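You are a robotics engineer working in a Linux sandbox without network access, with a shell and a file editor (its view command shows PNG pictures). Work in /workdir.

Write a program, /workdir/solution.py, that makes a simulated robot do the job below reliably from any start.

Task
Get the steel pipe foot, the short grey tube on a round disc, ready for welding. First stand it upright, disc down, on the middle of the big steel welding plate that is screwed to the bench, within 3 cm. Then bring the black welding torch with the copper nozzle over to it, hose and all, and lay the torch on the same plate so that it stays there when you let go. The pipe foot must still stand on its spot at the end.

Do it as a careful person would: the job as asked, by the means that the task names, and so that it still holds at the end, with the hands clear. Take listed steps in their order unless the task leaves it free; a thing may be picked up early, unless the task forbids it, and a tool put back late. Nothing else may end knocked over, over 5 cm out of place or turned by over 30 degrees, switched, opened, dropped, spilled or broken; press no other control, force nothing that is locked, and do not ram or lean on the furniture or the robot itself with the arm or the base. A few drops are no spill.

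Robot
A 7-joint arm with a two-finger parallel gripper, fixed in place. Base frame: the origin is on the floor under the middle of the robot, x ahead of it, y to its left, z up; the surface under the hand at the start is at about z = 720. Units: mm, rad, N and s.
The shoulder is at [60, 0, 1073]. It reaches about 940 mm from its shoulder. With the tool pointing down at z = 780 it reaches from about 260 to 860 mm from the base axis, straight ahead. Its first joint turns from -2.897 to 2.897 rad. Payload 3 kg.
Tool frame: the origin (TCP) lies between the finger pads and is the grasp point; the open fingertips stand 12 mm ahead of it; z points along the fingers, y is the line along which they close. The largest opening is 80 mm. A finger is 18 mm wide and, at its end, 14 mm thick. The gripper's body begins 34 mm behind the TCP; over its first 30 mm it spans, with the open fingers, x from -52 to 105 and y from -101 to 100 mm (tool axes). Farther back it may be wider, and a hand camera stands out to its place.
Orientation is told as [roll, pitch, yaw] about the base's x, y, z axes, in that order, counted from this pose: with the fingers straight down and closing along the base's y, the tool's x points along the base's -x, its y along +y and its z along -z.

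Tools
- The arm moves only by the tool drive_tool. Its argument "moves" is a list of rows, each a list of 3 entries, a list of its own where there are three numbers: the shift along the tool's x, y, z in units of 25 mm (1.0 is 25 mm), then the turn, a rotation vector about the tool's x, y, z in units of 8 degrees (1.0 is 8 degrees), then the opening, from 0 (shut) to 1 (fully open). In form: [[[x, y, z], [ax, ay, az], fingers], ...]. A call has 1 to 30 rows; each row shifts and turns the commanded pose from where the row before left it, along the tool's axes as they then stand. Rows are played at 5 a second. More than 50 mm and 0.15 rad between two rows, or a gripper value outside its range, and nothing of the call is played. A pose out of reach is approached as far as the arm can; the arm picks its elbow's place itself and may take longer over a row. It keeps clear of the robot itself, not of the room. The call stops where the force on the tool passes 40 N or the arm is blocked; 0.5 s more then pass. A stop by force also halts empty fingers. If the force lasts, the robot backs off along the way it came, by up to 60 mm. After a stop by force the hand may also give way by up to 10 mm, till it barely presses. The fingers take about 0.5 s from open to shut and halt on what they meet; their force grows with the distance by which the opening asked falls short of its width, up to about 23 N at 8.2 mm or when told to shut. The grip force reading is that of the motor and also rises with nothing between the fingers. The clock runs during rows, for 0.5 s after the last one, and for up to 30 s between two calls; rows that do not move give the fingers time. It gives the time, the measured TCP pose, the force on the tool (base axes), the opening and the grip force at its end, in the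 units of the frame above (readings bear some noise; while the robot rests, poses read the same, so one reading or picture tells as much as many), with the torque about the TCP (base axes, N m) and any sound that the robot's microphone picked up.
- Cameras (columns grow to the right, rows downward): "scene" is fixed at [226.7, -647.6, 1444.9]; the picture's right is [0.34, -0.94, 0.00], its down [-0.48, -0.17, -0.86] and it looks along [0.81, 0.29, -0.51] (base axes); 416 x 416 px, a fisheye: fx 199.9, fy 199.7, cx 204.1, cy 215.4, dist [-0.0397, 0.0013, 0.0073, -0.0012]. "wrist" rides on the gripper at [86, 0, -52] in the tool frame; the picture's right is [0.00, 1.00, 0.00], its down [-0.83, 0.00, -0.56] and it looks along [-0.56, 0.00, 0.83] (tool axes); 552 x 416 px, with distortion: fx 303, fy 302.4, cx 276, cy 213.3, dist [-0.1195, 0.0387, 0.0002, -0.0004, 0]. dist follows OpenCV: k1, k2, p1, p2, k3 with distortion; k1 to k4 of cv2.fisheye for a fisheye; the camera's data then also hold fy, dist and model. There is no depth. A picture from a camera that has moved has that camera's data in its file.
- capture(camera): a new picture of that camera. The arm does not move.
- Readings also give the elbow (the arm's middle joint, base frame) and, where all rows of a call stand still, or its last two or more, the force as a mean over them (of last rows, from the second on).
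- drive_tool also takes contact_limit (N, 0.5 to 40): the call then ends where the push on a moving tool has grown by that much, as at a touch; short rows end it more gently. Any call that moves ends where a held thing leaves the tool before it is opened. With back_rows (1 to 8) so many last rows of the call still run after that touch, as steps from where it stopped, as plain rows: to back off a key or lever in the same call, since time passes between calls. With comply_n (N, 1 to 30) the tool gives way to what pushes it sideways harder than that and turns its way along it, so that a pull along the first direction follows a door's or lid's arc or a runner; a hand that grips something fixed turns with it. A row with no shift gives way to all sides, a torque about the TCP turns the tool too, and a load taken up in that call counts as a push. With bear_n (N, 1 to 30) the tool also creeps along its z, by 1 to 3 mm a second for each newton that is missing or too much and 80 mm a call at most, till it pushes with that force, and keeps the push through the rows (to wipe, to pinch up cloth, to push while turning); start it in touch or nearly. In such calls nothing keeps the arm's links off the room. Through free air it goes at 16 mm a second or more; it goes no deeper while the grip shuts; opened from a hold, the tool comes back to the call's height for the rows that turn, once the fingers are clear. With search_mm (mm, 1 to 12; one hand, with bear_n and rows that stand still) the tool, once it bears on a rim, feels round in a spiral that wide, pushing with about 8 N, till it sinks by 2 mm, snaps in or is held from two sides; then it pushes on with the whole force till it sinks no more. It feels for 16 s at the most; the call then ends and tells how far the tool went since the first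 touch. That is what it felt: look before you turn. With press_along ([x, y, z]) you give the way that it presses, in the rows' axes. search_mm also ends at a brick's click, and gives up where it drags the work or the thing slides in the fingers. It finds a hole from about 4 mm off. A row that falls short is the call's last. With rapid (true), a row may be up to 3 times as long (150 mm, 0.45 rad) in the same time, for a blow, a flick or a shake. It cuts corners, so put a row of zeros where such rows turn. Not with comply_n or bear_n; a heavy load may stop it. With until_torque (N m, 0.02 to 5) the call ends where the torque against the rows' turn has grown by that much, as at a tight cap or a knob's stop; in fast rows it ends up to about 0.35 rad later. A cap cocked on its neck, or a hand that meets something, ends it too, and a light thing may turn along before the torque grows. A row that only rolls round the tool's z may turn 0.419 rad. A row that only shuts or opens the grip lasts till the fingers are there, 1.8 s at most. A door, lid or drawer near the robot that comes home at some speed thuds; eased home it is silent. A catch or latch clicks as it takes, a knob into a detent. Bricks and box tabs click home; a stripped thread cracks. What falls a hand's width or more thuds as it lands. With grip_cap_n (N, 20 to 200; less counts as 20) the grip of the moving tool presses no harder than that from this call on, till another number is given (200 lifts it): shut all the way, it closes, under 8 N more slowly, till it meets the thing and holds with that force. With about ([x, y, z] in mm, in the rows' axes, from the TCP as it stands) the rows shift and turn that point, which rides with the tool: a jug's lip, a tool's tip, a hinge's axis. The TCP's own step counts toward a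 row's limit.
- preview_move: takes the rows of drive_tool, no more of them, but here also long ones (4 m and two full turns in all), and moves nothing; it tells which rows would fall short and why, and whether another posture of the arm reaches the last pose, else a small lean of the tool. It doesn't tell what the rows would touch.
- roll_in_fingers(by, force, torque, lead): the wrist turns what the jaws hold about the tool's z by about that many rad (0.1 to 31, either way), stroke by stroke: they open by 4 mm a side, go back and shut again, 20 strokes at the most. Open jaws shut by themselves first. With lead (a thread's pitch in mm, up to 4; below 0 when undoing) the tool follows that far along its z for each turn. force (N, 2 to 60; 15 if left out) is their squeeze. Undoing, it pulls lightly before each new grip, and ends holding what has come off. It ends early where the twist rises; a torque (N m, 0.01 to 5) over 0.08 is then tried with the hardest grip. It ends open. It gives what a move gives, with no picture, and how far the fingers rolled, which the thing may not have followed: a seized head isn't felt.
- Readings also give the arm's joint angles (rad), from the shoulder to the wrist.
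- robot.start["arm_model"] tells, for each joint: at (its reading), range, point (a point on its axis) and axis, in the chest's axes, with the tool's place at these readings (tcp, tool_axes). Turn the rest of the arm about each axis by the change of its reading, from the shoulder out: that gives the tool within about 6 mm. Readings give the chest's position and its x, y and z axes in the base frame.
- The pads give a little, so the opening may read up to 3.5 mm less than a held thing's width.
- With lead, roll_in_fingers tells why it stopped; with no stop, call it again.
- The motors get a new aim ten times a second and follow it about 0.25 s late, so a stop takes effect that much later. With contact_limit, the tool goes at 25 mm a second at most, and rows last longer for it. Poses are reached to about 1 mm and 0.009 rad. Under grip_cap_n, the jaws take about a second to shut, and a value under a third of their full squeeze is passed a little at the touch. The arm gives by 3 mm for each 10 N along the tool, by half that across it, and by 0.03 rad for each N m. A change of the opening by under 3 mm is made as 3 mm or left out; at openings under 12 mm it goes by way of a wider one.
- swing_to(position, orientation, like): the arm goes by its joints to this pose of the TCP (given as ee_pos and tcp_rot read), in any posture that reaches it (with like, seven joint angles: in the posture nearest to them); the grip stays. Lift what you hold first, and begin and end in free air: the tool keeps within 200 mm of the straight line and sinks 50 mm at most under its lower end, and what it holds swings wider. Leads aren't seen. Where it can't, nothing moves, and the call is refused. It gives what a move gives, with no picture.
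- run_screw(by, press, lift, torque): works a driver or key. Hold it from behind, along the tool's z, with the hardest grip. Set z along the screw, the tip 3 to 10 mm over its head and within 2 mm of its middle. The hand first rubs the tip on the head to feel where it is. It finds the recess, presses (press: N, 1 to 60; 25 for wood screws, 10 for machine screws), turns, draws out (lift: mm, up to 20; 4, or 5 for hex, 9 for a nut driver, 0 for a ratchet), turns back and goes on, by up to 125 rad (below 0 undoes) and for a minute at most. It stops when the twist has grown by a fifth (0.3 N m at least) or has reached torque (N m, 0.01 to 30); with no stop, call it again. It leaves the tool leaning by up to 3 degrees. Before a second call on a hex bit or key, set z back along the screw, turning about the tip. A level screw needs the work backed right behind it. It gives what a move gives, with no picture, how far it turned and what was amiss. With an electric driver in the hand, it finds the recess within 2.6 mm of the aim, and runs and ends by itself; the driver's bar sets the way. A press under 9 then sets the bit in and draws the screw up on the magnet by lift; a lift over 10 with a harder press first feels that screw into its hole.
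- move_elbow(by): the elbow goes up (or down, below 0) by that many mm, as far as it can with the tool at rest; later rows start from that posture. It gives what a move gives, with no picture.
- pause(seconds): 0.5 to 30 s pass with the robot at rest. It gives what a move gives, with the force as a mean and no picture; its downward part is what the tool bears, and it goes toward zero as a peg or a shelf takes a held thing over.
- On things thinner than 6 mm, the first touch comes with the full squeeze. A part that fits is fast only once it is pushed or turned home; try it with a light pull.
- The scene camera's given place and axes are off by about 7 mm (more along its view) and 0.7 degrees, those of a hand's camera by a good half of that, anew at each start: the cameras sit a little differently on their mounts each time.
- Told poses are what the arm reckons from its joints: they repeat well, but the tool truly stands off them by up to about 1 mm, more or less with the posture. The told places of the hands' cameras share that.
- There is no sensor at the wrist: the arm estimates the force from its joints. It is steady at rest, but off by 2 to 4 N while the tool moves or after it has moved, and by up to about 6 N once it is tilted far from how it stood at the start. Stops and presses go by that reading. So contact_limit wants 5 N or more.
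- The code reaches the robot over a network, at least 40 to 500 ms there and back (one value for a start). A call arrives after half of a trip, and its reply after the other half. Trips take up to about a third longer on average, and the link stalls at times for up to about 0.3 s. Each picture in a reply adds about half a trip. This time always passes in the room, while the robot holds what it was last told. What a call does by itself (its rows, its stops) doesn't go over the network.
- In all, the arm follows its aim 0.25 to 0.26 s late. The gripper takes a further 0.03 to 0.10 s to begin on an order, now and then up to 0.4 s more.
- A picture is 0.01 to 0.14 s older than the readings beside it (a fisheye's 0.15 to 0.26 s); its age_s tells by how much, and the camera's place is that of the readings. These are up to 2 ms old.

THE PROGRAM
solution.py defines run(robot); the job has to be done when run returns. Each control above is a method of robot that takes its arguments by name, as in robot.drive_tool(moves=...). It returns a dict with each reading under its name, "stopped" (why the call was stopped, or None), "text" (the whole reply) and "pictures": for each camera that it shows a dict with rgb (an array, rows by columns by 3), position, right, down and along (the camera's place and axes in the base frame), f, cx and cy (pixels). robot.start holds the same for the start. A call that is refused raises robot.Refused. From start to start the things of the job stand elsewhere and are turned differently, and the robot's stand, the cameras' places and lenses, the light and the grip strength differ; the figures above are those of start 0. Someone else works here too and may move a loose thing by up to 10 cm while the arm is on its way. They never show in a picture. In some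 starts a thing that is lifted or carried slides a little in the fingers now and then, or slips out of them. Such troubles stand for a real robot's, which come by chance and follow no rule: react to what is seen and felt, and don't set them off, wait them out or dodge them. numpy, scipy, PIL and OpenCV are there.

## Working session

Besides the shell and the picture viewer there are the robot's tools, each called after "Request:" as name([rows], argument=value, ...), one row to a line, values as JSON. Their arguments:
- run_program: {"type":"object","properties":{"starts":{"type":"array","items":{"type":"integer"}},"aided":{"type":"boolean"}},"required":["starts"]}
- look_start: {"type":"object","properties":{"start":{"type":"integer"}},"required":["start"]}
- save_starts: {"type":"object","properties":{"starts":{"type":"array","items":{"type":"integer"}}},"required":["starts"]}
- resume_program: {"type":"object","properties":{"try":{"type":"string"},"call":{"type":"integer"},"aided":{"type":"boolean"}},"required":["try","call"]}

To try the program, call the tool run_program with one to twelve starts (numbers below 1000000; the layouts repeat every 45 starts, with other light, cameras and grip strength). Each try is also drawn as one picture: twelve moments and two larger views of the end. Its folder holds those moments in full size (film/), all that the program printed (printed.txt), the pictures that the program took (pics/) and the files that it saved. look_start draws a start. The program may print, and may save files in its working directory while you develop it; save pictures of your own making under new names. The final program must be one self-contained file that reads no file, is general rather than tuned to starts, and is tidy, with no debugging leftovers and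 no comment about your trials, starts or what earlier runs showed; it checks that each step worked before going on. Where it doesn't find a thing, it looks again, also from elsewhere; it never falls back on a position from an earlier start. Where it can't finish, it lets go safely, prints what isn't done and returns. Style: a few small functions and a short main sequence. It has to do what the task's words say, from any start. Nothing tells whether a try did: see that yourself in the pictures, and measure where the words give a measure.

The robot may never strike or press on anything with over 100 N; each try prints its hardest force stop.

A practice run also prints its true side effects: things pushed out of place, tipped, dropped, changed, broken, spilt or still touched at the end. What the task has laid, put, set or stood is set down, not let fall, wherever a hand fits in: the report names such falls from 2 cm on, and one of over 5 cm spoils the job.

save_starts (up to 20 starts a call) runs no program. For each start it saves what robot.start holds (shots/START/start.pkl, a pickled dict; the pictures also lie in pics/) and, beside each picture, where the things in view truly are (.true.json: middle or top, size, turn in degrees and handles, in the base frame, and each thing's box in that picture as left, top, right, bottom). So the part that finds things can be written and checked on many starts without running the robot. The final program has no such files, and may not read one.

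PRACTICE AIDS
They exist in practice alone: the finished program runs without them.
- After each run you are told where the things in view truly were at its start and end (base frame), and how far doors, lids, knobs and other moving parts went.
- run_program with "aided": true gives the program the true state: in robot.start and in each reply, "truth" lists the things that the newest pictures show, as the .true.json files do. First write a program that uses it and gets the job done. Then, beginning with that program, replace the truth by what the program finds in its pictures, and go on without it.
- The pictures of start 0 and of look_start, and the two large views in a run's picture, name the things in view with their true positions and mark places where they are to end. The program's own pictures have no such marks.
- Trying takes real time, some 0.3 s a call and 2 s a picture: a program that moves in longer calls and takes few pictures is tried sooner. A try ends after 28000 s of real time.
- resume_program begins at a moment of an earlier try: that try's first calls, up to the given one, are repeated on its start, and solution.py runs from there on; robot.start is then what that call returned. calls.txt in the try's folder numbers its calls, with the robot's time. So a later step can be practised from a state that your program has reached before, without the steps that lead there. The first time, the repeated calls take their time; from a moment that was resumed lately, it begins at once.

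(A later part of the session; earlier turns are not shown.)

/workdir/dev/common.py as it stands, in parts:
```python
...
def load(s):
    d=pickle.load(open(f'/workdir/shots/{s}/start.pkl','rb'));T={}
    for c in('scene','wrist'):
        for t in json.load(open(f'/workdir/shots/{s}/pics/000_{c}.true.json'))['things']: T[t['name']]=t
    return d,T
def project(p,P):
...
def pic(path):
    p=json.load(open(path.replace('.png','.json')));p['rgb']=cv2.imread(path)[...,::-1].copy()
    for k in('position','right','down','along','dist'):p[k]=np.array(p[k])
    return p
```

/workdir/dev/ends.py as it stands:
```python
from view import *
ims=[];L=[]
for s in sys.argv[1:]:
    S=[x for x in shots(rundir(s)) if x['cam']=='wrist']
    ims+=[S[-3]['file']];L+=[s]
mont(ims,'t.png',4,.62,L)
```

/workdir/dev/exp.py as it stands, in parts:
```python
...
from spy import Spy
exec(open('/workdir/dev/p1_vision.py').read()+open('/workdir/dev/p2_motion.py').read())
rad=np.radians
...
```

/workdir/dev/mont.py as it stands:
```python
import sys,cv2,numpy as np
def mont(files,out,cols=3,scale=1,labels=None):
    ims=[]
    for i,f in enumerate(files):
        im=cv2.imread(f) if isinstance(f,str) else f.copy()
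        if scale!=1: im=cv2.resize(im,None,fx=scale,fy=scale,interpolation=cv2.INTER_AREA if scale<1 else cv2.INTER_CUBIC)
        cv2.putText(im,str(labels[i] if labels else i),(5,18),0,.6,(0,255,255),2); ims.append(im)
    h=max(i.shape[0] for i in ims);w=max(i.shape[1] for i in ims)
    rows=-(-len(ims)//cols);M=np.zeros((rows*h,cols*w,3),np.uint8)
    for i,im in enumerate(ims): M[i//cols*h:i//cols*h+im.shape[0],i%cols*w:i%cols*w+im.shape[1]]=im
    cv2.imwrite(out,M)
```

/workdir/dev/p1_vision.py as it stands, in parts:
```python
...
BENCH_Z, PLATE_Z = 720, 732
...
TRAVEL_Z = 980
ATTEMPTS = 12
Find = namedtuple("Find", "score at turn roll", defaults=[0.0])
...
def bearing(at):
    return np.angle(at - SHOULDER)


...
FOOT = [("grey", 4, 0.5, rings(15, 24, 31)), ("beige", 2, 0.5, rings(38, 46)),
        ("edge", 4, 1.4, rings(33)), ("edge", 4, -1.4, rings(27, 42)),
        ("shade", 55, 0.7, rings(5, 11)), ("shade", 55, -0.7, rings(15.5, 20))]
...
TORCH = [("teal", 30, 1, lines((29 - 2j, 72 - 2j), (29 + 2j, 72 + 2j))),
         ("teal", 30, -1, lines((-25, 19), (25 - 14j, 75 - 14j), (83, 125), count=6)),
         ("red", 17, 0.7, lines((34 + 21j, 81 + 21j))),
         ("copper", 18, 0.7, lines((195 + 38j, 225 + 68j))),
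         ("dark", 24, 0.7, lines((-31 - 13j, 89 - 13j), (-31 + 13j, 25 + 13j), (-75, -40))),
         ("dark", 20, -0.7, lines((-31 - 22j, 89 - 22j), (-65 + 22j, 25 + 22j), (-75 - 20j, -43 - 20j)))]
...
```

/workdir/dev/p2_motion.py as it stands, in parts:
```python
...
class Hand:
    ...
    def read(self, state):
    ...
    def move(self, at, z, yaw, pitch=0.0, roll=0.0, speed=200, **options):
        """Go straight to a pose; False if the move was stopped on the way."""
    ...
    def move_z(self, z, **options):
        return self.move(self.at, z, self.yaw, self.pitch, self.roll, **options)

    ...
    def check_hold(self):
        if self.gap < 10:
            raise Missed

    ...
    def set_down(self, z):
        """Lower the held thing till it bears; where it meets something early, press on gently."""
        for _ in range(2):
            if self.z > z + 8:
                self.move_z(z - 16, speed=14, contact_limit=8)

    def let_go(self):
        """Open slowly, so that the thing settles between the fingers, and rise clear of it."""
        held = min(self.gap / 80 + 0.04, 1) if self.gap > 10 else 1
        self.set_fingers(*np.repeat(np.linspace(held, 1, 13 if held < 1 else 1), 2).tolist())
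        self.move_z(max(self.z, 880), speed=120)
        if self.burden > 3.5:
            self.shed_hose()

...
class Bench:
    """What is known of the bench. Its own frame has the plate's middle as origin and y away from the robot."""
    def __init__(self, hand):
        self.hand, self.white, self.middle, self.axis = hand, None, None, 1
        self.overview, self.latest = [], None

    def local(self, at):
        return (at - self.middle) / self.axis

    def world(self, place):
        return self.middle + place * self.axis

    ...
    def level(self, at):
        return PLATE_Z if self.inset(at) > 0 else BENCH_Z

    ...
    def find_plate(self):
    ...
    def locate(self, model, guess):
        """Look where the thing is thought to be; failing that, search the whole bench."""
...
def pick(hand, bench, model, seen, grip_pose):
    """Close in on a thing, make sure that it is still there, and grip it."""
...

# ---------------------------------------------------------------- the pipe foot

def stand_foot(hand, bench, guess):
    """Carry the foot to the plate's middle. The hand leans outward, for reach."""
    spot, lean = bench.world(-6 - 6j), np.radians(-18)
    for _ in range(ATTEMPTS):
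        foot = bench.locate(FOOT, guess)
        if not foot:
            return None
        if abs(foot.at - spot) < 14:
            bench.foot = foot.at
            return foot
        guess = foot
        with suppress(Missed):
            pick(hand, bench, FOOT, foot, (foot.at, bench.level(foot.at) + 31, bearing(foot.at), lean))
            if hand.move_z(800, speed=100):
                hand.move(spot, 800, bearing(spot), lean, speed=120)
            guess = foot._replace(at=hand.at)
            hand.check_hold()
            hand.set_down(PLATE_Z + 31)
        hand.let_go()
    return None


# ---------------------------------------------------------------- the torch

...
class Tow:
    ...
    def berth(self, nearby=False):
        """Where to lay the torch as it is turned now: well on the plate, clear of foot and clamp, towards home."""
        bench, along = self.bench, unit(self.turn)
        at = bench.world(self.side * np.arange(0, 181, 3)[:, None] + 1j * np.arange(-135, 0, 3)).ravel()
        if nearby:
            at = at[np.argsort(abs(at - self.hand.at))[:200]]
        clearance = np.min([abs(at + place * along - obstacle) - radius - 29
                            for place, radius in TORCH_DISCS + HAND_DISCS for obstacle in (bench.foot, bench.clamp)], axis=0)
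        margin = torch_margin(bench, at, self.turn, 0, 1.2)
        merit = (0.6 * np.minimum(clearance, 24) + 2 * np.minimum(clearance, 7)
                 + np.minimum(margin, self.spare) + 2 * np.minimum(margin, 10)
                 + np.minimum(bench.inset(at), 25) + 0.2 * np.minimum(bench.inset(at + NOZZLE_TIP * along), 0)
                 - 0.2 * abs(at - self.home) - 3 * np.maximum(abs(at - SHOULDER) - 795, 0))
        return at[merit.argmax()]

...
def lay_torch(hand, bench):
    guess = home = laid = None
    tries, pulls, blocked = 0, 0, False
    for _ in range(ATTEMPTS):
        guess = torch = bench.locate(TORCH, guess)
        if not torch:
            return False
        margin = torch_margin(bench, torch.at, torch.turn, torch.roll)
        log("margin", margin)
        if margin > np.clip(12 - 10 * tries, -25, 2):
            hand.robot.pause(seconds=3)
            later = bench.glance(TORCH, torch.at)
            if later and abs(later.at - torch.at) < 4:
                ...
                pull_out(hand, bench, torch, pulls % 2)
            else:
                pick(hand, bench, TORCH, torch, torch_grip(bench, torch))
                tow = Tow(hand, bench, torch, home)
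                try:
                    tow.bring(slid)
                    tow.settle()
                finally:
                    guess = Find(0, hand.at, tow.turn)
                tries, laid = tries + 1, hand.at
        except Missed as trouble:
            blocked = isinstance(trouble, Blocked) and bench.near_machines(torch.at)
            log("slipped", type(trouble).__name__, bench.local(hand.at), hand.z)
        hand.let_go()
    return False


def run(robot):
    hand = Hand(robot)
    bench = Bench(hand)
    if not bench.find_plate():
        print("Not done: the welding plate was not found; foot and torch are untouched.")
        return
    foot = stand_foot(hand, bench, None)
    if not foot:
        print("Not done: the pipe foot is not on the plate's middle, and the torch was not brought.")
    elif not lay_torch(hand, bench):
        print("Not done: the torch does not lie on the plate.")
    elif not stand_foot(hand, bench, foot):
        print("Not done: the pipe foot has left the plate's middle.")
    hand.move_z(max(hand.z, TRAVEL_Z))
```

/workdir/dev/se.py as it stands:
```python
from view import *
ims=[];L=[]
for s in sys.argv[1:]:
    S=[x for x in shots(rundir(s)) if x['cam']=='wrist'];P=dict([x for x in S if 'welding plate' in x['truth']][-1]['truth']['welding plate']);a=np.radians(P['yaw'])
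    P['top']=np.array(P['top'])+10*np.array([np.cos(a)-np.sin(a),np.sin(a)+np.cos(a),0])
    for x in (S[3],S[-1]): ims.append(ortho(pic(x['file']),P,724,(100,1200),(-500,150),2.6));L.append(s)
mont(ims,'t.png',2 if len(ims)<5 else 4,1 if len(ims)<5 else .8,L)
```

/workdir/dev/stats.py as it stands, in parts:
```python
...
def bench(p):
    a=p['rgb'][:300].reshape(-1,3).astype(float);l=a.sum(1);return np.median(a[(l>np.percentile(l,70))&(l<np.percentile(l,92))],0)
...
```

```bash
cd /workdir/dev && N=30 ./res 203 204 205 206 207 208 209 210 211 212 213 214
```

```text
== 203: [grip (470,-220) z720 t-43];easy False 2.5 -13;laid (157,-51) 749 t -41 0.35 -0.03 33.8;margin 13.9;END [grip (153,-52) t-40 centre (75,-26)];rag (-12,-2) a8; el1167
== 204: [grip (462,-300) z720 t-114];slipped Missed (458,-306) 791 [grip (469,-300) z720 t-110 tilt1 centre (467,-219)];[grip (469,-300) z720 t-110 tilt1];easy True 1.1 -58;laid (123,-123) 749 t -79 0.00 -0.08 34.0;margin 26.9;END [grip (131,-119) z734 t-81 tilt9 centre (90,-48)];rag (3,3) a3; el1172
== 205: [grip (617,-221) z720 t24];slipped Missed (613,-195) 791 [grip (609,-209) z720 t22 centre (550,-266)];[grip (609,-209) z720 t22];slipped Missed (590,-137) 790 [grip (586,-142) z720 t18 centre (522,-193)];[grip (586,-142) z720 t18];easy False 3.3 31;laid (163,-96) 753 t -5 1.8 0.09 33.9;margin -3.5 [grip (165,-106) t-6 centre (87,-128)];easy False 1.6 -4;laid (162,-98) 750 t -9 2.1 -0.01 33.9;margin 6.2;END [grip (148,-106) t-8 centre (68,-125)];rag (-53,3) a1; el1154
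== 206: [grip (600,-278) z720 t5];easy False 2.7 0;laid (165,-117) 748 t -18 1.2 -0.01 33.8;margin 9.5;END [grip (163,-116) t-18 centre (81,-120)];rag (-45,10) a0; el1166
== 207: [grip (588,-163) z720 t79];easy True 1.5 103;laid (60,-120) 750 t -159 0.74 0.05 33.8;margin 18.3;END [grip (58,-121) t-159 centre (118,-67)];rag (-2,-0) a4; el1145
== 208: [grip (384,-143) z720 t154];easy True 3.0 130;laid (105,-30) 754 t 87 2.8 -0.22 33.8;margin 17.7;END [grip (109,-28) z737 t83 tilt21 centre (127,-108)];rag (1,2) a6; el1160
== 209: [grip (530,-185) z727 t127 tilt32];easy True 1.9 177;laid (27,-123) 745 t -120 1.0 -0.01 38.9;margin 36.2;END [grip (35,-117) z740 t-121 tilt42 centre (57,-40)];rag (-37,29) a-13; el1150
== 210: [grip (430,-251) z720 t-54];easy False 3.4 -12;laid (159,-33) 750 t -38 2.7 0.08 34.0;margin 9.3;END [grip (160,-35) t-41 centre (83,-8)];rag (98,24) a41; el1157
== 211: [grip (486,-281) z720 t29];slipped Missed (488,-278) 781 [grip (485,-280) z720 t29 centre (433,-342)];[grip (485,-280) z720 t29];easy False 6.7 24;laid (162,-69) 748 t 3 2.0 -0.05 34.0;margin 8.8;END [grip (169,-70) t-5 centre (90,-93)];rag (-33,6) a11; el1119
== 212: [grip (616,-218) z720 t-82];easy True 2.3 -33;laid (147,-54) 750 t -44 2.2 -0.17 34.0;margin -4.2 [grip (173,-66) t-49 centre (101,-28)];easy False 1.9 -44;laid (150,-84) 750 t -56 2.1 0.09 34.0;margin 11.3;END [grip (154,-86) t-57 centre (88,-38)];rag (-1,-76) a8; el1173
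== 213: [grip (636,-251) z720 t8];slipped Missed (640,-256) 790 [grip (634,-259) z720 t10 centre (563,-302)];[grip (634,-259) z720 t10];easy False 2.5 -14;laid (162,-111) 750 t -20 -0.35 0.08 33.8;margin 16.0;END [grip (160,-108) t-20 centre (78,-110)];rag (-29,3) a1; el1160
== 214: [grip (399,-201) z720 t110];easy False 3.0 83;laid (154,-13) 753 t 53 0.42 -0.06 33.9;margin 10.0;END [grip (157,-9) z736 t54 tilt11 centre (136,-88)];rag (-22,16) a-4; el1139
```

```bash
cd /workdir/dev && python3 se.py 210 212 && cp t.png t1.png && python3 ends.py 209 208 197 214 && python3 -c "
import cv2,numpy as np
a=cv2.imread('t1.png');b=cv2.imread('t.png');w=max(a.shape[1],b.shape[1]);p=lambda x:np.pad(x,((0,0),(0,w-x.shape[1]),(0,0)));cv2.imwrite('t.png',np.vstack([p(a),p(b)]))"
```

```text
(no output)
```

View /workdir/dev/t.png

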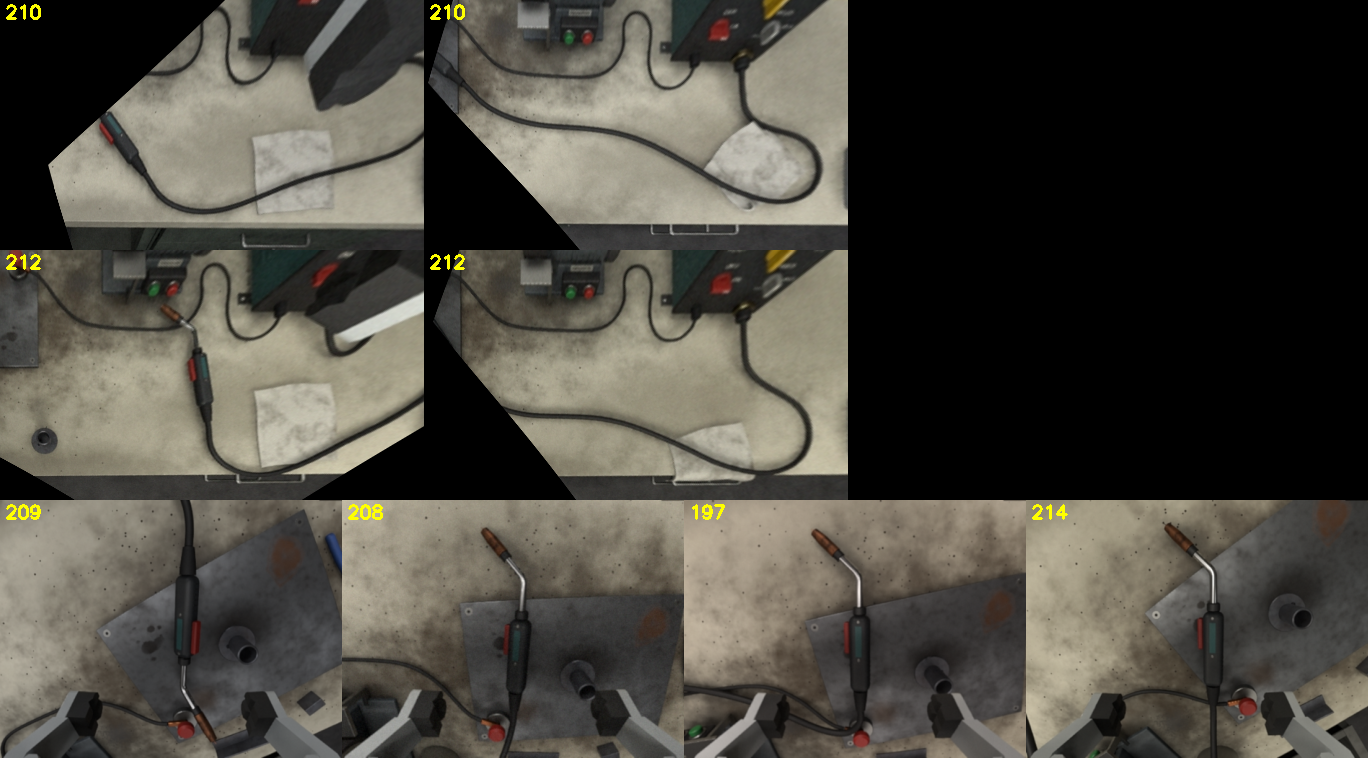

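View /workdir/runs/046_start209/film.png

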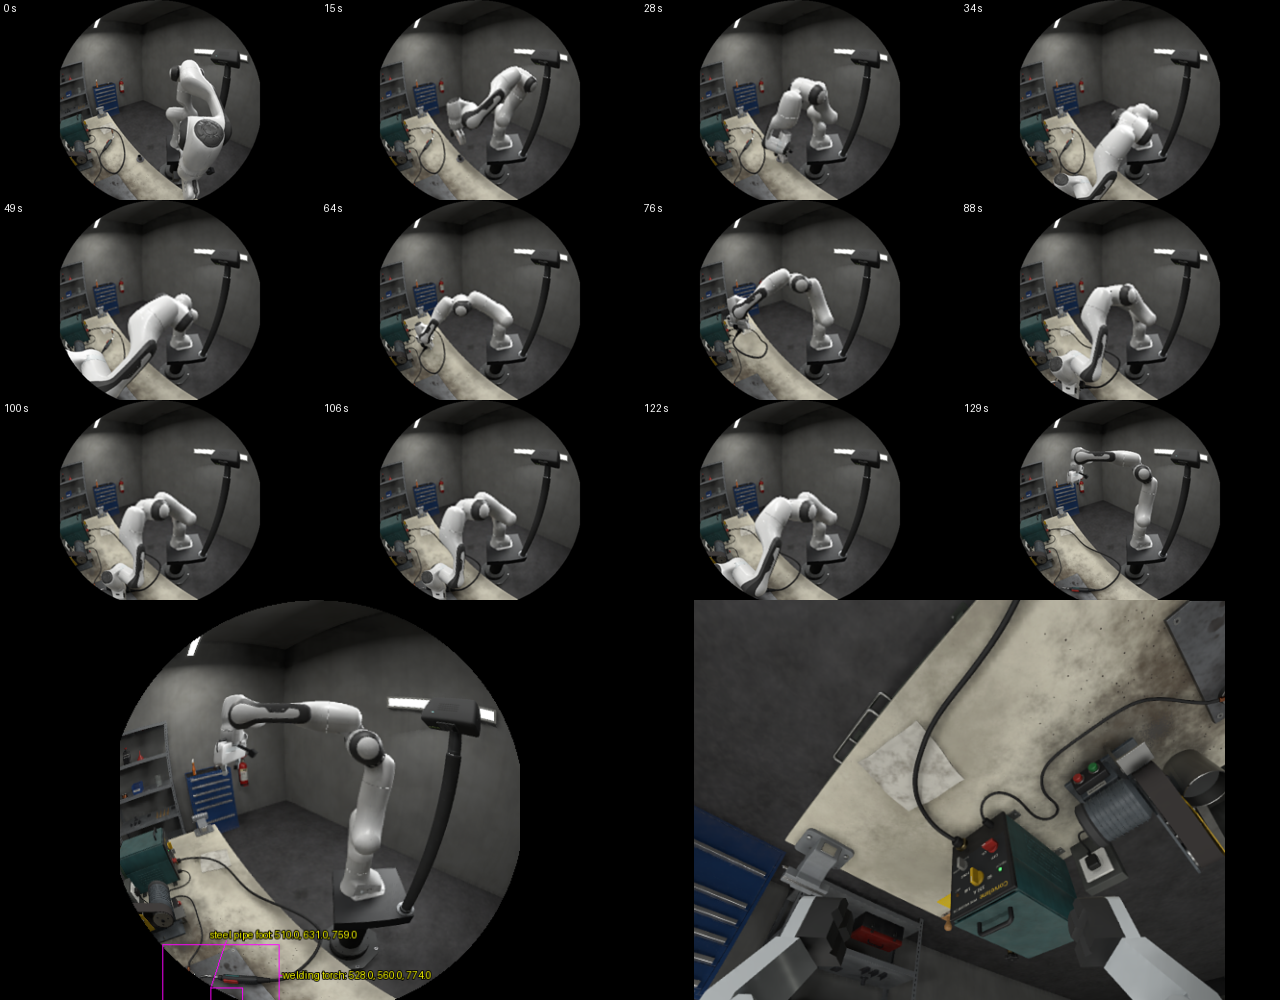

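```bash
cd /workdir/dev && cp p2_motion.py p2_046.py && python3 - <<'E'
s=open('p2_motion.py').read()
a=s.index("def stand_foot(");b=s.index("# ---------------------------------------------------------------- the torch")
s=s[:a]+'''def stand_foot(hand, bench):
    """Carry the foot to the plate's middle. The hand leans outward, for reach."""
    spot, lean = bench.world(FOOT_SPOT), np.radians(-18)
    for _ in range(ATTEMPTS):
        foot = bench.foot = bench.locate(FOOT, bench.foot)
        if not foot:
            return False
        if abs(foot.at - spot) < 14:
            return True
        with suppress(Missed):
            pick(hand, bench, FOOT, foot, (foot.at, bench.level(foot.at) + FOOT_GRIP, bearing(foot.at), lean))
            if hand.move_z(FOOT_CARRY_Z, speed=100):
                hand.move(spot, FOOT_CARRY_Z, bearing(spot), lean, speed=120)
            bench.foot = foot._replace(at=hand.at)
            hand.check_hold()
            hand.set_down(PLATE_Z + FOOT_GRIP)
        hand.let_go()
    return False


def foot_in_place(bench):
    bench.foot = bench.locate(FOOT, bench.foot)
    return bench.foot and abs(bench.local(bench.foot.at) - FOOT_SPOT) < 19


'''+s[b:]
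s=s.replace('''# ---------------------------------------------------------------- the pipe foot

''','''# ---------------------------------------------------------------- the pipe foot

FOOT_SPOT = -6 - 6j
FOOT_GRIP = 35
FOOT_CARRY_Z = 804  # low, in case it slips, but with the fingertips above its rim once it stands on the plate


''')
s=s.replace("for obstacle in (bench.foot, bench.clamp)]","for obstacle in (bench.foot.at, bench.clamp)]")
s=s.replace('''        self.hand, self.white, self.middle, self.axis = hand, None, None, 1
        self.overview, self.latest = [], None
''','''        self.hand, self.middle, self.axis = hand, None, 1
        self.white, self.overview, self.latest = None, [], None
        self.clamp = self.foot = self.torch = None
''')
s=s.replace('''    guess = home = laid = None
''','''    home = laid = None
''').replace("guess = torch = bench.locate(TORCH, guess)","torch = bench.torch = bench.locate(TORCH, bench.torch)").replace("guess = Find(0, hand.at, tow.turn)","bench.torch = Find(0, hand.at, tow.turn)")
a=s.index("def run(robot)")
s=s[:a]+'''# ---------------------------------------------------------------- the job

def prepare_weld(hand, bench):
    """Do the steps in their order, and tell how far they got."""
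    if not bench.find_plate():
        return "Not done: the welding plate was not found; foot and torch are untouched."
    for _ in range(2):
        if not stand_foot(hand, bench):
            return "Not done: the pipe foot does not stand on the plate's middle, so the torch was not laid beside it."
        if not lay_torch(hand, bench):
            return "Not done: the pipe foot was stood on the plate, but the torch does not lie there."
        if foot_in_place(bench):
            return "Done: the pipe foot stands on the plate's middle and the torch lies beside it."
    return "Not done: the torch lies on the plate, but the pipe foot has left its spot."


def run(robot):
    hand = Hand(robot)
    print(prepare_weld(hand, Bench(hand)))
    hand.move_z(max(hand.z, TRAVEL_Z))
'''
open('p2_motion.py','w').write(s)
E
./build
```

```text
(no output)
```

Request:
run_program(starts=[215,216,217,218,219,220,221,222,223,224,193,180], aided=true)

```text
start 215: the program ran to its end; ended at 176 s after 87 calls; force stops 0; side effects: none; picture: runs/047_start215/film.png
truly, at the start (base frame, mm): steel pipe foot middle [371.0, 308.0, 747.0], turned -19.0 degrees; welding plate top [467.0, 594.0, 732.0], turned -45.0 degrees; welding torch middle [699.0, 37.0, 735.0], turned -140.0 degrees; earth magnet middle [654.0, 546.0, 755.0], turned -70.0 degrees
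truly, at the end (base frame, mm): steel pipe foot middle [473.0, 594.0, 759.0], turned -9.0 degrees; welding plate top [467.0, 594.0, 732.0], turned -45.0 degrees; welding torch middle [511.0, 508.0, 747.0], turned -99.0 degrees
truly, parts that move: torch trigger slides from 0 (shut) to 5 (open) mm: -0 at the start, -0 to -0 on the way, -0 at the end; drive wheel turns from 0 (shut) to 360 (open) degrees: 0 at the start, 0 to 0 on the way, 0 at the end; bench grinder stop button slides from 0 (shut) to 5 (open) mm: -0 at the start, -0 to -0 on the way, -0 at the end; bench grinder start button slides from 0 (shut) to 5 (open) mm: -0 at the start, -0 to -0 on the way, -0 at the end; upper bench drawer slides from 0 (shut) to 360 (open) mm: 0 at the start, 0 to 0 on the way, 0 at the end
Done: the pipe foot stands on the plate's middle and the torch lies beside it.

start 216: the program ran to its end; ended at 122 s after 71 calls; force stops 0; side effects: none; picture: runs/047_start216/film.png
truly, at the start (base frame, mm): steel pipe foot middle [280.0, 364.0, 747.0], turned 171.0 degrees; welding plate top [502.0, 630.0, 732.0], turned -45.0 degrees; welding torch middle [648.0, 293.0, 735.0], turned 145.0 degrees; torch trigger middle [626.0, 298.0, 735.0], slid to -0.0 (shut 0.0, open 5.0)
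truly, at the end (base frame, mm): steel pipe foot middle [512.0, 630.0, 759.0], turned 167.0 degrees; welding plate top [502.0, 630.0, 732.0], turned -45.0 degrees; welding torch middle [574.0, 515.0, 753.0], turned -180.0 degrees
truly, parts that move: torch trigger slides from 0 (shut) to 5 (open) mm: -0 at the start, -0 to -0 on the way, -0 at the end; drive wheel turns from 0 (shut) to 360 (open) degrees: 0 at the start, 0 to 0 on the way, 0 at the end
Done: the pipe foot stands on the plate's middle and the torch lies beside it.

start 217: the program ran to its end; ended at 134 s after 89 calls; force stops 0; side effects: none; picture: runs/047_start217/film.png
truly, at the start (base frame, mm): steel pipe foot middle [215.0, 430.0, 747.0], turned -66.0 degrees; welding plate top [431.0, 629.0, 732.0], turned -45.0 degrees; welding torch middle [487.0, 138.0, 735.0], turned -99.0 degrees; torch trigger middle [492.0, 116.0, 735.0], slid to -0.0 (shut 0.0, open 5.0); earth magnet middle [618.0, 582.0, 755.0], turned -70.0 degrees
truly, at the end (base frame, mm): steel pipe foot middle [434.0, 635.0, 759.0], turned -76.0 degrees; welding plate top [431.0, 629.0, 732.0], turned -45.0 degrees; welding torch middle [494.0, 567.0, 747.0], turned -88.0 degrees
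truly, parts that move: torch trigger slides from 0 (shut) to 5 (open) mm: -0 at the start, -0 to -0 on the way, -0 at the end; bench grinder start button slides from 0 (shut) to 5 (open) mm: -0 at the start, -0 to -0 on the way, -0 at the end; bench grinder stop button slides from 0 (shut) to 5 (open) mm: -0 at the start, -0 to -0 on the way, -0 at the end
Done: the pipe foot stands on the plate's middle and the torch lies beside it.

start 218: the program ran to its end; ended at 132 s after 74 calls; force stops 0; side effects: none; picture: runs/047_start218/film.png
truly, at the start (base frame, mm): steel pipe foot middle [482.0, 347.0, 747.0], turned -36.0 degrees; welding plate top [502.0, 700.0, 732.0], turned -45.0 degrees; welding torch middle [786.0, 317.0, 734.0], turned 119.0 degrees
truly, at the end (base frame, mm): steel pipe foot middle [507.0, 707.0, 759.0], turned -19.0 degrees; welding plate top [502.0, 700.0, 732.0], turned -45.0 degrees; welding torch middle [524.0, 548.0, 742.0], turned 110.0 degrees
truly, parts that move: drive wheel turns from 0 (shut) to 360 (open) degrees: 0 at the start, 0 to 0 on the way, 0 at the end; torch trigger slides from 0 (shut) to 5 (open) mm: -0 at the start, -0 to -0 on the way, -0 at the end; bench grinder start button slides from 0 (shut) to 5 (open) mm: -0 at the start, -0 to -0 on the way, -0 at the end; bench grinder stop button slides from 0 (shut) to 5 (open) mm: -0 at the start, -0 to -0 on the way, -0 at the end
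Done: the pipe foot stands on the plate's middle and the torch lies beside it.

start 219: the program ran to its end; ended at 300 s after 201 calls; force stops 0; side effects: none; picture: runs/047_start219/film.png
truly, at the start (base frame, mm): steel pipe foot middle [400.0, 419.0, 747.0], turned 11.0 degrees; welding plate top [502.0, 700.0, 732.0], turned -45.0 degrees; welding torch middle [728.0, 309.0, 735.0], turned -84.0 degrees
truly, at the end (base frame, mm): steel pipe foot middle [506.0, 703.0, 759.0], turned 57.0 degrees; welding plate top [502.0, 700.0, 732.0], turned -45.0 degrees; welding torch middle [570.0, 637.0, 747.0], turned -82.0 degrees
truly, parts that move: drive wheel turns from 0 (shut) to 360 (open) degrees: 0 at the start, 0 to 0 on the way, 0 at the end; torch trigger slides from 0 (shut) to 5 (open) mm: -0 at the start, -0 to -0 on the way, -0 at the end; bench grinder start button slides from 0 (shut) to 5 (open) mm: -0 at the start, -0 to -0 on the way, -0 at the end; bench grinder stop button slides from 0 (shut) to 5 (open) mm: -0 at the start, -0 to -0 on the way, -0 at the end; upper bench drawer slides from 0 (shut) to 360 (open) mm: 0 at the start, 0 to 0 on the way, 0 at the end
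Done: the pipe foot stands on the plate's middle and the torch lies beside it.

start 220: the program ran to its end; ended at 150 s after 89 calls; force stops 0; side effects: none; picture: runs/047_start220/film.png
truly, at the start (base frame, mm): steel pipe foot middle [459.0, 101.0, 747.0], turned 156.0 degrees; welding plate top [502.0, 559.0, 732.0], turned -45.0 degrees; welding torch middle [726.0, 17.0, 735.0], turned 169.0 degrees; torch trigger middle [705.0, 13.0, 735.0], slid to -0.0 (shut 0.0, open 5.0); earth magnet middle [689.0, 511.0, 755.0], turned -70.0 degrees
truly, at the end (base frame, mm): steel pipe foot middle [506.0, 561.0, 759.0], turned 174.0 degrees; welding plate top [502.0, 559.0, 732.0], turned -45.0 degrees; welding torch middle [529.0, 481.0, 746.0], turned -135.0 degrees
truly, parts that move: torch trigger slides from 0 (shut) to 5 (open) mm: -0 at the start, -0 to -0 on the way, -0 at the end; bench grinder start button slides from 0 (shut) to 5 (open) mm: -0 at the start, -0 to -0 on the way, -0 at the end; drive wheel turns from 0 (shut) to 360 (open) degrees: 0 at the start, 0 to 0 on the way, 0 at the end; bench grinder stop button slides from 0 (shut) to 5 (open) mm: -0 at the start, -0 to -0 on the way, -0 at the end; welder power switch turns from 0 (shut) to 90 (open) degrees: 90 at the start, 90 to 90 on the way, 90 at the end; upper bench drawer slides from 0 (shut) to 360 (open) mm: 0 at the start, 0 to 0 on the way, 0 at the end
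Done: the pipe foot stands on the plate's middle and the torch lies beside it.

start 221: the program ran to its end; ended at 253 s after 132 calls; force stops 0; side effects: none; picture: runs/047_start221/film.png
truly, at the start (base frame, mm): steel pipe foot middle [414.0, 361.0, 747.0], turned -136.0 degrees; welding plate top [537.0, 665.0, 732.0], turned -45.0 degrees; welding torch middle [715.0, 261.0, 735.0], turned -2.0 degrees
truly, at the end (base frame, mm): steel pipe foot middle [542.0, 666.0, 759.0], turned -127.0 degrees; welding plate top [537.0, 665.0, 732.0], turned -45.0 degrees; welding torch middle [562.0, 509.0, 747.0], turned -17.0 degrees
truly, parts that move: torch trigger slides from 0 (shut) to 5 (open) mm: -0 at the start, -0 to -0 on the way, -0 at the end; drive wheel turns from 0 (shut) to 360 (open) degrees: 0 at the start, 0 to 0 on the way, 0 at the end; welder power switch turns from 0 (shut) to 90 (open) degrees: 90 at the start, 90 to 90 on the way, 90 at the end; bench grinder start button slides from 0 (shut) to 5 (open) mm: -0 at the start, -0 to -0 on the way, -0 at the end; bench grinder stop button slides from 0 (shut) to 5 (open) mm: -0 at the start, -0 to -0 on the way, -0 at the end; current dial turns from -60 (shut) to 60 (open) degrees: 0 at the start, 0 to 0 on the way, 0 at the end
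Done: the pipe foot stands on the plate's middle and the torch lies beside it.

start 222: the program ran to its end; ended at 147 s after 84 calls; force stops 0; side effects: none; picture: runs/047_start222/film.png
truly, at the start (base frame, mm): steel pipe foot middle [455.0, 262.0, 747.0], turned -39.0 degrees; welding plate top [650.0, 340.0, 732.0], turned -90.0 degrees; welding torch middle [546.0, -304.0, 735.0], turned -25.0 degrees; earth magnet middle [748.0, 174.0, 755.0], turned -115.0 degrees; pliers middle [652.0, 577.0, 728.0], turned 5.0 degrees
truly, at the end (base frame, mm): steel pipe foot middle [658.0, 334.0, 759.0], turned -42.0 degrees; welding plate top [650.0, 340.0, 732.0], turned -90.0 degrees; welding torch middle [621.0, 191.0, 781.0], turned 142.0 degrees
truly, parts that move: drive wheel turns from 0 (shut) to 360 (open) degrees: 0 at the start, 0 to 0 on the way, 0 at the end; welder power switch turns from 0 (shut) to 90 (open) degrees: 90 at the start, 90 to 90 on the way, 90 at the end; torch trigger slides from 0 (shut) to 5 (open) mm: -0 at the start, -0 to -0 on the way, -0 at the end; current dial turns from -60 (shut) to 60 (open) degrees: 0 at the start, 0 to 0 on the way, 0 at the end; trigger mode switch turns from 0 (shut) to 90 (open) degrees: 0 at the start, 0 to 0 on the way, 0 at the end; spool lid turns from 0 (shut) to 100 (open) degrees: -0 at the start, -0 to -0 on the way, -0 at the end; bench grinder stop button slides from 0 (shut) to 5 (open) mm: -0 at the start, -0 to -0 on the way, -0 at the end; bench grinder start button slides from 0 (shut) to 5 (open) mm: -0 at the start, -0 to -0 on the way, -0 at the end
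Done: the pipe foot stands on the plate's middle and the torch lies beside it.

start 223: the program ran to its end; ended at 152 s after 97 calls; force stops 0; side effects: none; picture: runs/047_start223/film.png
truly, at the start (base frame, mm): steel pipe foot middle [437.0, 385.0, 747.0], turned 156.0 degrees; welding plate top [573.0, 629.0, 732.0], turned -45.0 degrees; welding torch middle [668.0, 90.0, 735.0], turned -18.0 degrees; torch trigger middle [690.0, 92.0, 735.0], slid to -0.0 (shut 0.0, open 5.0)
truly, at the end (base frame, mm): steel pipe foot middle [578.0, 636.0, 759.0], turned 160.0 degrees; welding plate top [573.0, 629.0, 732.0], turned -45.0 degrees; welding torch middle [558.0, 498.0, 747.0], turned -58.0 degrees
truly, parts that move: torch trigger slides from 0 (shut) to 5 (open) mm: -0 at the start, -0 to -0 on the way, -0 at the end; bench grinder start button slides from 0 (shut) to 5 (open) mm: -0 at the start, -0 to -0 on the way, -0 at the end; upper bench drawer slides from 0 (shut) to 360 (open) mm: 0 at the start, 0 to 0 on the way, 0 at the end
Done: the pipe foot stands on the plate's middle and the torch lies beside it.

start 224: the program ran to its end; ended at 126 s after 73 calls; force stops 0; side effects: none; picture: runs/047_start224/film.png
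truly, at the start (base frame, mm): steel pipe foot middle [392.0, 276.0, 747.0], turned 179.0 degrees; welding plate top [573.0, 629.0, 732.0], turned -45.0 degrees; welding torch middle [693.0, 181.0, 735.0], turned -173.0 degrees; torch trigger middle [673.0, 170.0, 735.0], slid to -0.0 (shut 0.0, open 5.0)
truly, at the end (base frame, mm): steel pipe foot middle [580.0, 630.0, 759.0], turned -170.0 degrees; welding plate top [573.0, 629.0, 732.0], turned -45.0 degrees; welding torch middle [604.0, 549.0, 745.0], turned -142.0 degrees
truly, parts that move: torch trigger slides from 0 (shut) to 5 (open) mm: -0 at the start, -0 to -0 on the way, -0 at the end; drive wheel turns from 0 (shut) to 360 (open) degrees: 0 at the start, 0 to 0 on the way, 0 at the end; bench grinder start button slides from 0 (shut) to 5 (open) mm: -0 at the start, -0 to -0 on the way, -0 at the end; bench grinder stop button slides from 0 (shut) to 5 (open) mm: -0 at the start, -0 to -0 on the way, -0 at the end
Done: the pipe foot stands on the plate's middle and the torch lies beside it.

start 193: the program ran to its end; ended at 254 s after 149 calls; force stops 0; side effects: none; picture: runs/047_start193/film.png
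truly, at the start (base frame, mm): steel pipe foot middle [332.0, 333.0, 747.0], turned -171.0 degrees; welding plate top [502.0, 700.0, 732.0], turned -45.0 degrees; welding torch middle [825.0, 268.0, 735.0], turned 146.0 degrees
truly, at the end (base frame, mm): steel pipe foot middle [508.0, 699.0, 759.0], turned -120.0 degrees; welding plate top [502.0, 700.0, 732.0], turned -45.0 degrees; welding torch middle [531.0, 624.0, 747.0], turned -146.0 degrees
truly, parts that move: torch trigger slides from 0 (shut) to 5 (open) mm: -0 at the start, -0 to -0 on the way, -0 at the end; drive wheel turns from 0 (shut) to 360 (open) degrees: 0 at the start, 0 to 0 on the way, 0 at the end; bench grinder start button slides from 0 (shut) to 5 (open) mm: -0 at the start, -0 to -0 on the way, -0 at the end; bench grinder stop button slides from 0 (shut) to 5 (open) mm: -0 at the start, -0 to -0 on the way, -0 at the end
Done: the pipe foot stands on the plate's middle and the torch lies beside it.

start 180: the program ran to its end; ended at 120 s after 75 calls; force stops 0; side effects: none; picture: runs/047_start180/film.png
truly, at the start (base frame, mm): steel pipe foot middle [412.0, 350.0, 747.0], turned -67.0 degrees; welding plate top [502.0, 629.0, 732.0], turned -45.0 degrees; welding torch middle [796.0, 179.0, 735.0], turned 145.0 degrees; earth magnet middle [689.0, 581.0, 755.0], turned -70.0 degrees; torch trigger middle [774.0, 184.0, 735.0], slid to -0.0 (shut 0.0, open 5.0); drive wheel middle [859.0, 414.0, 850.0], turned to 0.0 degrees (shut 0.0, open 360.0)
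truly, at the end (base frame, mm): steel pipe foot middle [508.0, 627.0, 759.0], turned -58.0 degrees; welding plate top [502.0, 629.0, 732.0], turned -45.0 degrees; welding torch middle [523.0, 551.0, 747.0], turned -149.0 degrees
truly, parts that move: torch trigger slides from 0 (shut) to 5 (open) mm: -0 at the start, -0 to -0 on the way, -0 at the end; drive wheel turns from 0 (shut) to 360 (open) degrees: 0 at the start, 0 to 0 on the way, 0 at the end; current dial turns from -60 (shut) to 60 (open) degrees: 0 at the start, 0 to 0 on the way, 0 at the end; bench grinder start button slides from 0 (shut) to 5 (open) mm: -0 at the start, -0 to -0 on the way, -0 at the end; bench grinder stop button slides from 0 (shut) to 5 (open) mm: -0 at the start, -0 to -0 on the way, -0 at the end
Done: the pipe foot stands on the plate's middle and the torch lies beside it.
```

```bash
cd /workdir/dev && N=30 ./res 215 216 217 218 219 220 221 222 223 224 193 180
```

```text
== 215: [grip (570,-318) z720 t-95];slipped Missed (569,-320) 789 [grip (565,-319) z720 t-92 centre (538,-243)];[grip (565,-319) z720 t-92];easy True 2.5 -42;laid (144,-78) 750 t -49 -0.42 -0.15 34.0;margin 12.7;END [grip (151,-83) t-54 centre (82,-40)];rag (23,-14) a1; el1215
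== 216: [grip (262,-187) z720 t-170];easy True 0.46 -157;laid (82,-122) 750 t -135 0.74 -0.04 34.0;margin 26.5;END [grip (90,-115) z735 t-135 tilt3 centre (122,-40)];rag (-28,20) a-8; el1165
== 217: [grip (445,-362) z720 t-54];easy False 2.5 -22;laid (157,-36) 748 t -39 -0.00 0.01 34.0;margin 11.3;END [grip (155,-39) t-43 centre (78,-9)];rag (46,52) a27; el1205
== 218: [grip (381,-88) z721 t164 tilt5];easy True 1.8 175;laid (27,-89) 763 t 158 1.7 -0.08 33.8;margin 21.8;END [grip (33,-95) z737 t155 tilt21 centre (113,-102)];rag (-113,36) a-9; el1101
== 219: [grip (504,-151) z720 t-39];slipped Missed (509,-152) 790 [grip (495,-163) z720 t-34 centre (416,-145)];[grip (495,-163) z720 t-34];easy False 4.4 -8;laid (159,-18) 752 t -31 2.0 -0.14 33.9;margin -2.5 [grip (171,-30) t-35 centre (91,-11)];easy False 1.5 -27;laid (159,-24) 752 t -34 0.42 -0.02 33.9;margin 5.8;margin 9.7;END [grip (161,-28) t-37 centre (83,-6)];rag (3,-9) a27; el1061
== 220: [grip (485,-302) z720 t-146];easy True 0.49 -101;laid (96,-123) 749 t -91 0.64 0.04 33.9;margin 35.5;END [grip (94,-123) t-90 tilt3 centre (64,-46)];rag (-4,1) a3; el1218
== 221: [grip (438,-97) z721 t43 tilt1];easy False 9.8 28;laid (159,-39) 761 t 32 1.5 -0.02 33.8;laid (166,-48) 761 t 32 2.8 0.02 33.8;laid (174,-57) 761 t 32 2.1 -0.09 33.8;margin -9.8 [grip (182,-65) t33 centre (134,-132)];easy True 1.2 30;laid (157,-47) 752 t 23 3.4 -0.02 33.8;margin 3.4;END [grip (171,-41) t28 centre (118,-103)];rag (-0,-0) a4; el1117
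== 222: [grip (639,-33) z720 t65];easy True 6.1 148;laid (73,-114) 764 t -137 3.2 0.06 33.8;margin 16.8;END [grip (100,-105) z738 t-128 tilt70 centre (139,-39)];rag (8,5) a5; el1235
== 223: [grip (493,-263) z720 t27];easy False 5.7 21;laid (161,-105) 750 t -13 0.64 0.13 33.9;margin 8.8;END [grip (153,-102) t-13 centre (72,-113)];rag (-44,12) a0; el1119
== 224: [grip (367,-320) z720 t-128];easy True 1.8 -97;laid (87,-123) 749 t -96 0.49 -0.32 33.9;margin 32.4;END [grip (88,-124) z734 t-97 tilt9 centre (68,-45)];rag (-1,2) a6; el1123
== 193: [grip (454,-130) z720 t-169];slipped Missed (455,-130) 790 [grip (454,-131) z720 t-167 centre (521,-86)];[grip (454,-131) z720 t-167];slipped Missed (454,-134) 790 [grip (447,-127) z720 t-163 centre (511,-77)];[grip (447,-127) z720 t-163];slipped Missed (428,-210) 818 [grip (422,-199) z720 t-152 tilt1 centre (475,-137)];[grip (422,-199) z720 t-152 tilt1];slipped Missed (422,-201) 790 [grip (414,-193) z720 t-149 tilt2 centre (464,-128)];[grip (414,-193) z720 t-149 tilt2];easy True 2.1 -121;laid (78,-123) 750 t -100 -0.64 -0.10 33.9;margin 32.8;END [grip (80,-123) t-101 centre (64,-43)];rag (-7,8) a2; el1097
== 180: [grip (446,-162) z720 t-170];easy True 2.1 -145;laid (69,-123) 748 t -105 0.57 0.02 33.8;margin 25.7;END [grip (70,-132) t-104 centre (60,-50)];rag (-57,30) a-22; el1179
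```

```bash
cd /workdir && ls; ls start0 start0/pics; ls shots | wc -l; ls runs/047_start222/film; python3 -c "
import json;d=json.load(open('shots/1/pics/000_scene.true.json'));print(d.keys());print({k:v for k,v in d.items() if k!='things'});print([t for t in d['things'] if 'plate' in t['name'] or 'torch' in t['name']])"
```

```text
dev
pics
runs
shots
solution.py
start0
start0:
pics

start0/pics:
000_scene.json
000_scene.png
000_wrist.json
000_wrist.png
71
00_0s.png
01_11s.png
02_22s.png
03_33s.png
04_49s.png
05_61s.png
06_79s.png
07_90s.png
08_101s.png
09_113s.png
10_131s.png
11_147s.png
dict_keys(['time_s', 'things'])
{'time_s': 0.0}
[{'name': 'welding plate', 'top': [750.0, 90.0, 732.0], 'size': [320.0, 240.0], 'yaw': -90.0}, {'name': 'welding torch', 'centre': [458.0, -373.0, 735.0], 'size': [310.0, 93.0, 30.0], 'yaw': -7.0, 'tilt': 0, 'foot_top_z': [720.0, 750.0], 'handles': [[510.0, -349.0, 735.0]], 'box': [134, 233, 188, 243]}, {'name': 'torch trigger', 'centre': [479.0, -367.0, 735.0], 'handles': [[479.0, -371.0, 735.0]], 'moves': 'slides', 'axis': [0.12, 0.99, 0.0], 'now': -0.0, 'shut_open': [0.0, 5.0]}]
```

```bash
cd /workdir/dev && ls ../pics | head -20; python3 - <<'E'
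import glob,cv2,numpy as np,json
from common import *
for f in sorted(glob.glob('/workdir/pics/**/*.png',recursive=True)+glob.glob('/workdir/start0/pics/*.png')):
    im=cv2.imread(f).astype(int);m=(im[...,0]>200)&(im[...,2]>200)&(im[...,1]<90)
    if m.sum()>30:
        cols=np.where(m.sum(0)>14)[0];rows=np.where(m.sum(1)>14)[0];print(f,im.shape,'cols',cols,'rows',rows)
E
```

```text
/workdir/start0/pics/000_scene.png (416, 416, 3) cols [ 42  55  61  81 129 193] rows [222 234 265 270 287 316]
/workdir/start0/pics/000_wrist.png (416, 552, 3) cols [ 68 304 347 372 421 458 534] rows [  0  19 186 187 251 273 330 378]
```

```bash
cd /workdir/dev && python3 - <<'E'
import json,numpy as np,itertools
from common import *
d,T=load(0);P=T['welding plate'];print(P);a=np.radians(P['yaw'])
for cam in('scene','wrist'):
    p=pic(f'/workdir/start0/pics/000_{cam}.png')
    for hx,hy,z0,z1 in[(160,120,732,732),(160,120,732,782),(160,120,732,832),(160,120,732,892),(160,120,702,762),(30,30,732,732),(30,30,732,792),(30,30,732,832)]:
        C=np.array([[P['top'][0]+x*np.cos(a)-y*np.sin(a),P['top'][1]+x*np.sin(a)+y*np.cos(a),z] for x in(-hx,hx) for y in(-hy,hy) for z in(z0,z1)]);u=project(p,C)
        print(cam,(hx,hy,z0,z1),u.min(0).round(),u.max(0).round())
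mont(['/workdir/start0/pics/000_scene.png','/workdir/start0/pics/000_wrist.png'],'t.png',2,1.3,['',''])
E
```

```text
{'name': 'welding plate', 'top': [502.0, 630.0, 732.0], 'size': [320.0, 240.0], 'yaw': -45.0}
scene (160, 120, 732, 732) [ 18. 239.] [ 59. 269.]
scene (160, 120, 732, 782) [ 15. 234.] [ 59. 269.]
scene (160, 120, 732, 832) [ 11. 228.] [ 59. 269.]
scene (160, 120, 732, 892) [  7. 220.] [ 59. 269.]
scene (160, 120, 702, 762) [ 16. 236.] [ 61. 273.]
scene (30, 30, 732, 732) [ 35. 250.] [ 43. 257.]
scene (30, 30, 732, 792) [ 31. 244.] [ 43. 257.]
scene (30, 30, 732, 832) [ 28. 239.] [ 43. 257.]
wrist (160, 120, 732, 732) [-99. -99.] [632. 216.]
wrist (160, 120, 732, 782) [-99. -99.] [641. 216.]
wrist (160, 120, 732, 832) [-99. -99.] [632. 216.]
wrist (160, 120, 732, 892) [-99. -99.] [632. 216.]
wrist (160, 120, 702, 762) [-99. -99.] [656. 228.]
wrist (30, 30, 732, 732) [-99. -99.] [-99. -99.]
wrist (30, 30, 732, 792) [-99. -99.] [-99. -99.]
wrist (30, 30, 732, 832) [-99. -99.] [-99. -99.]
```

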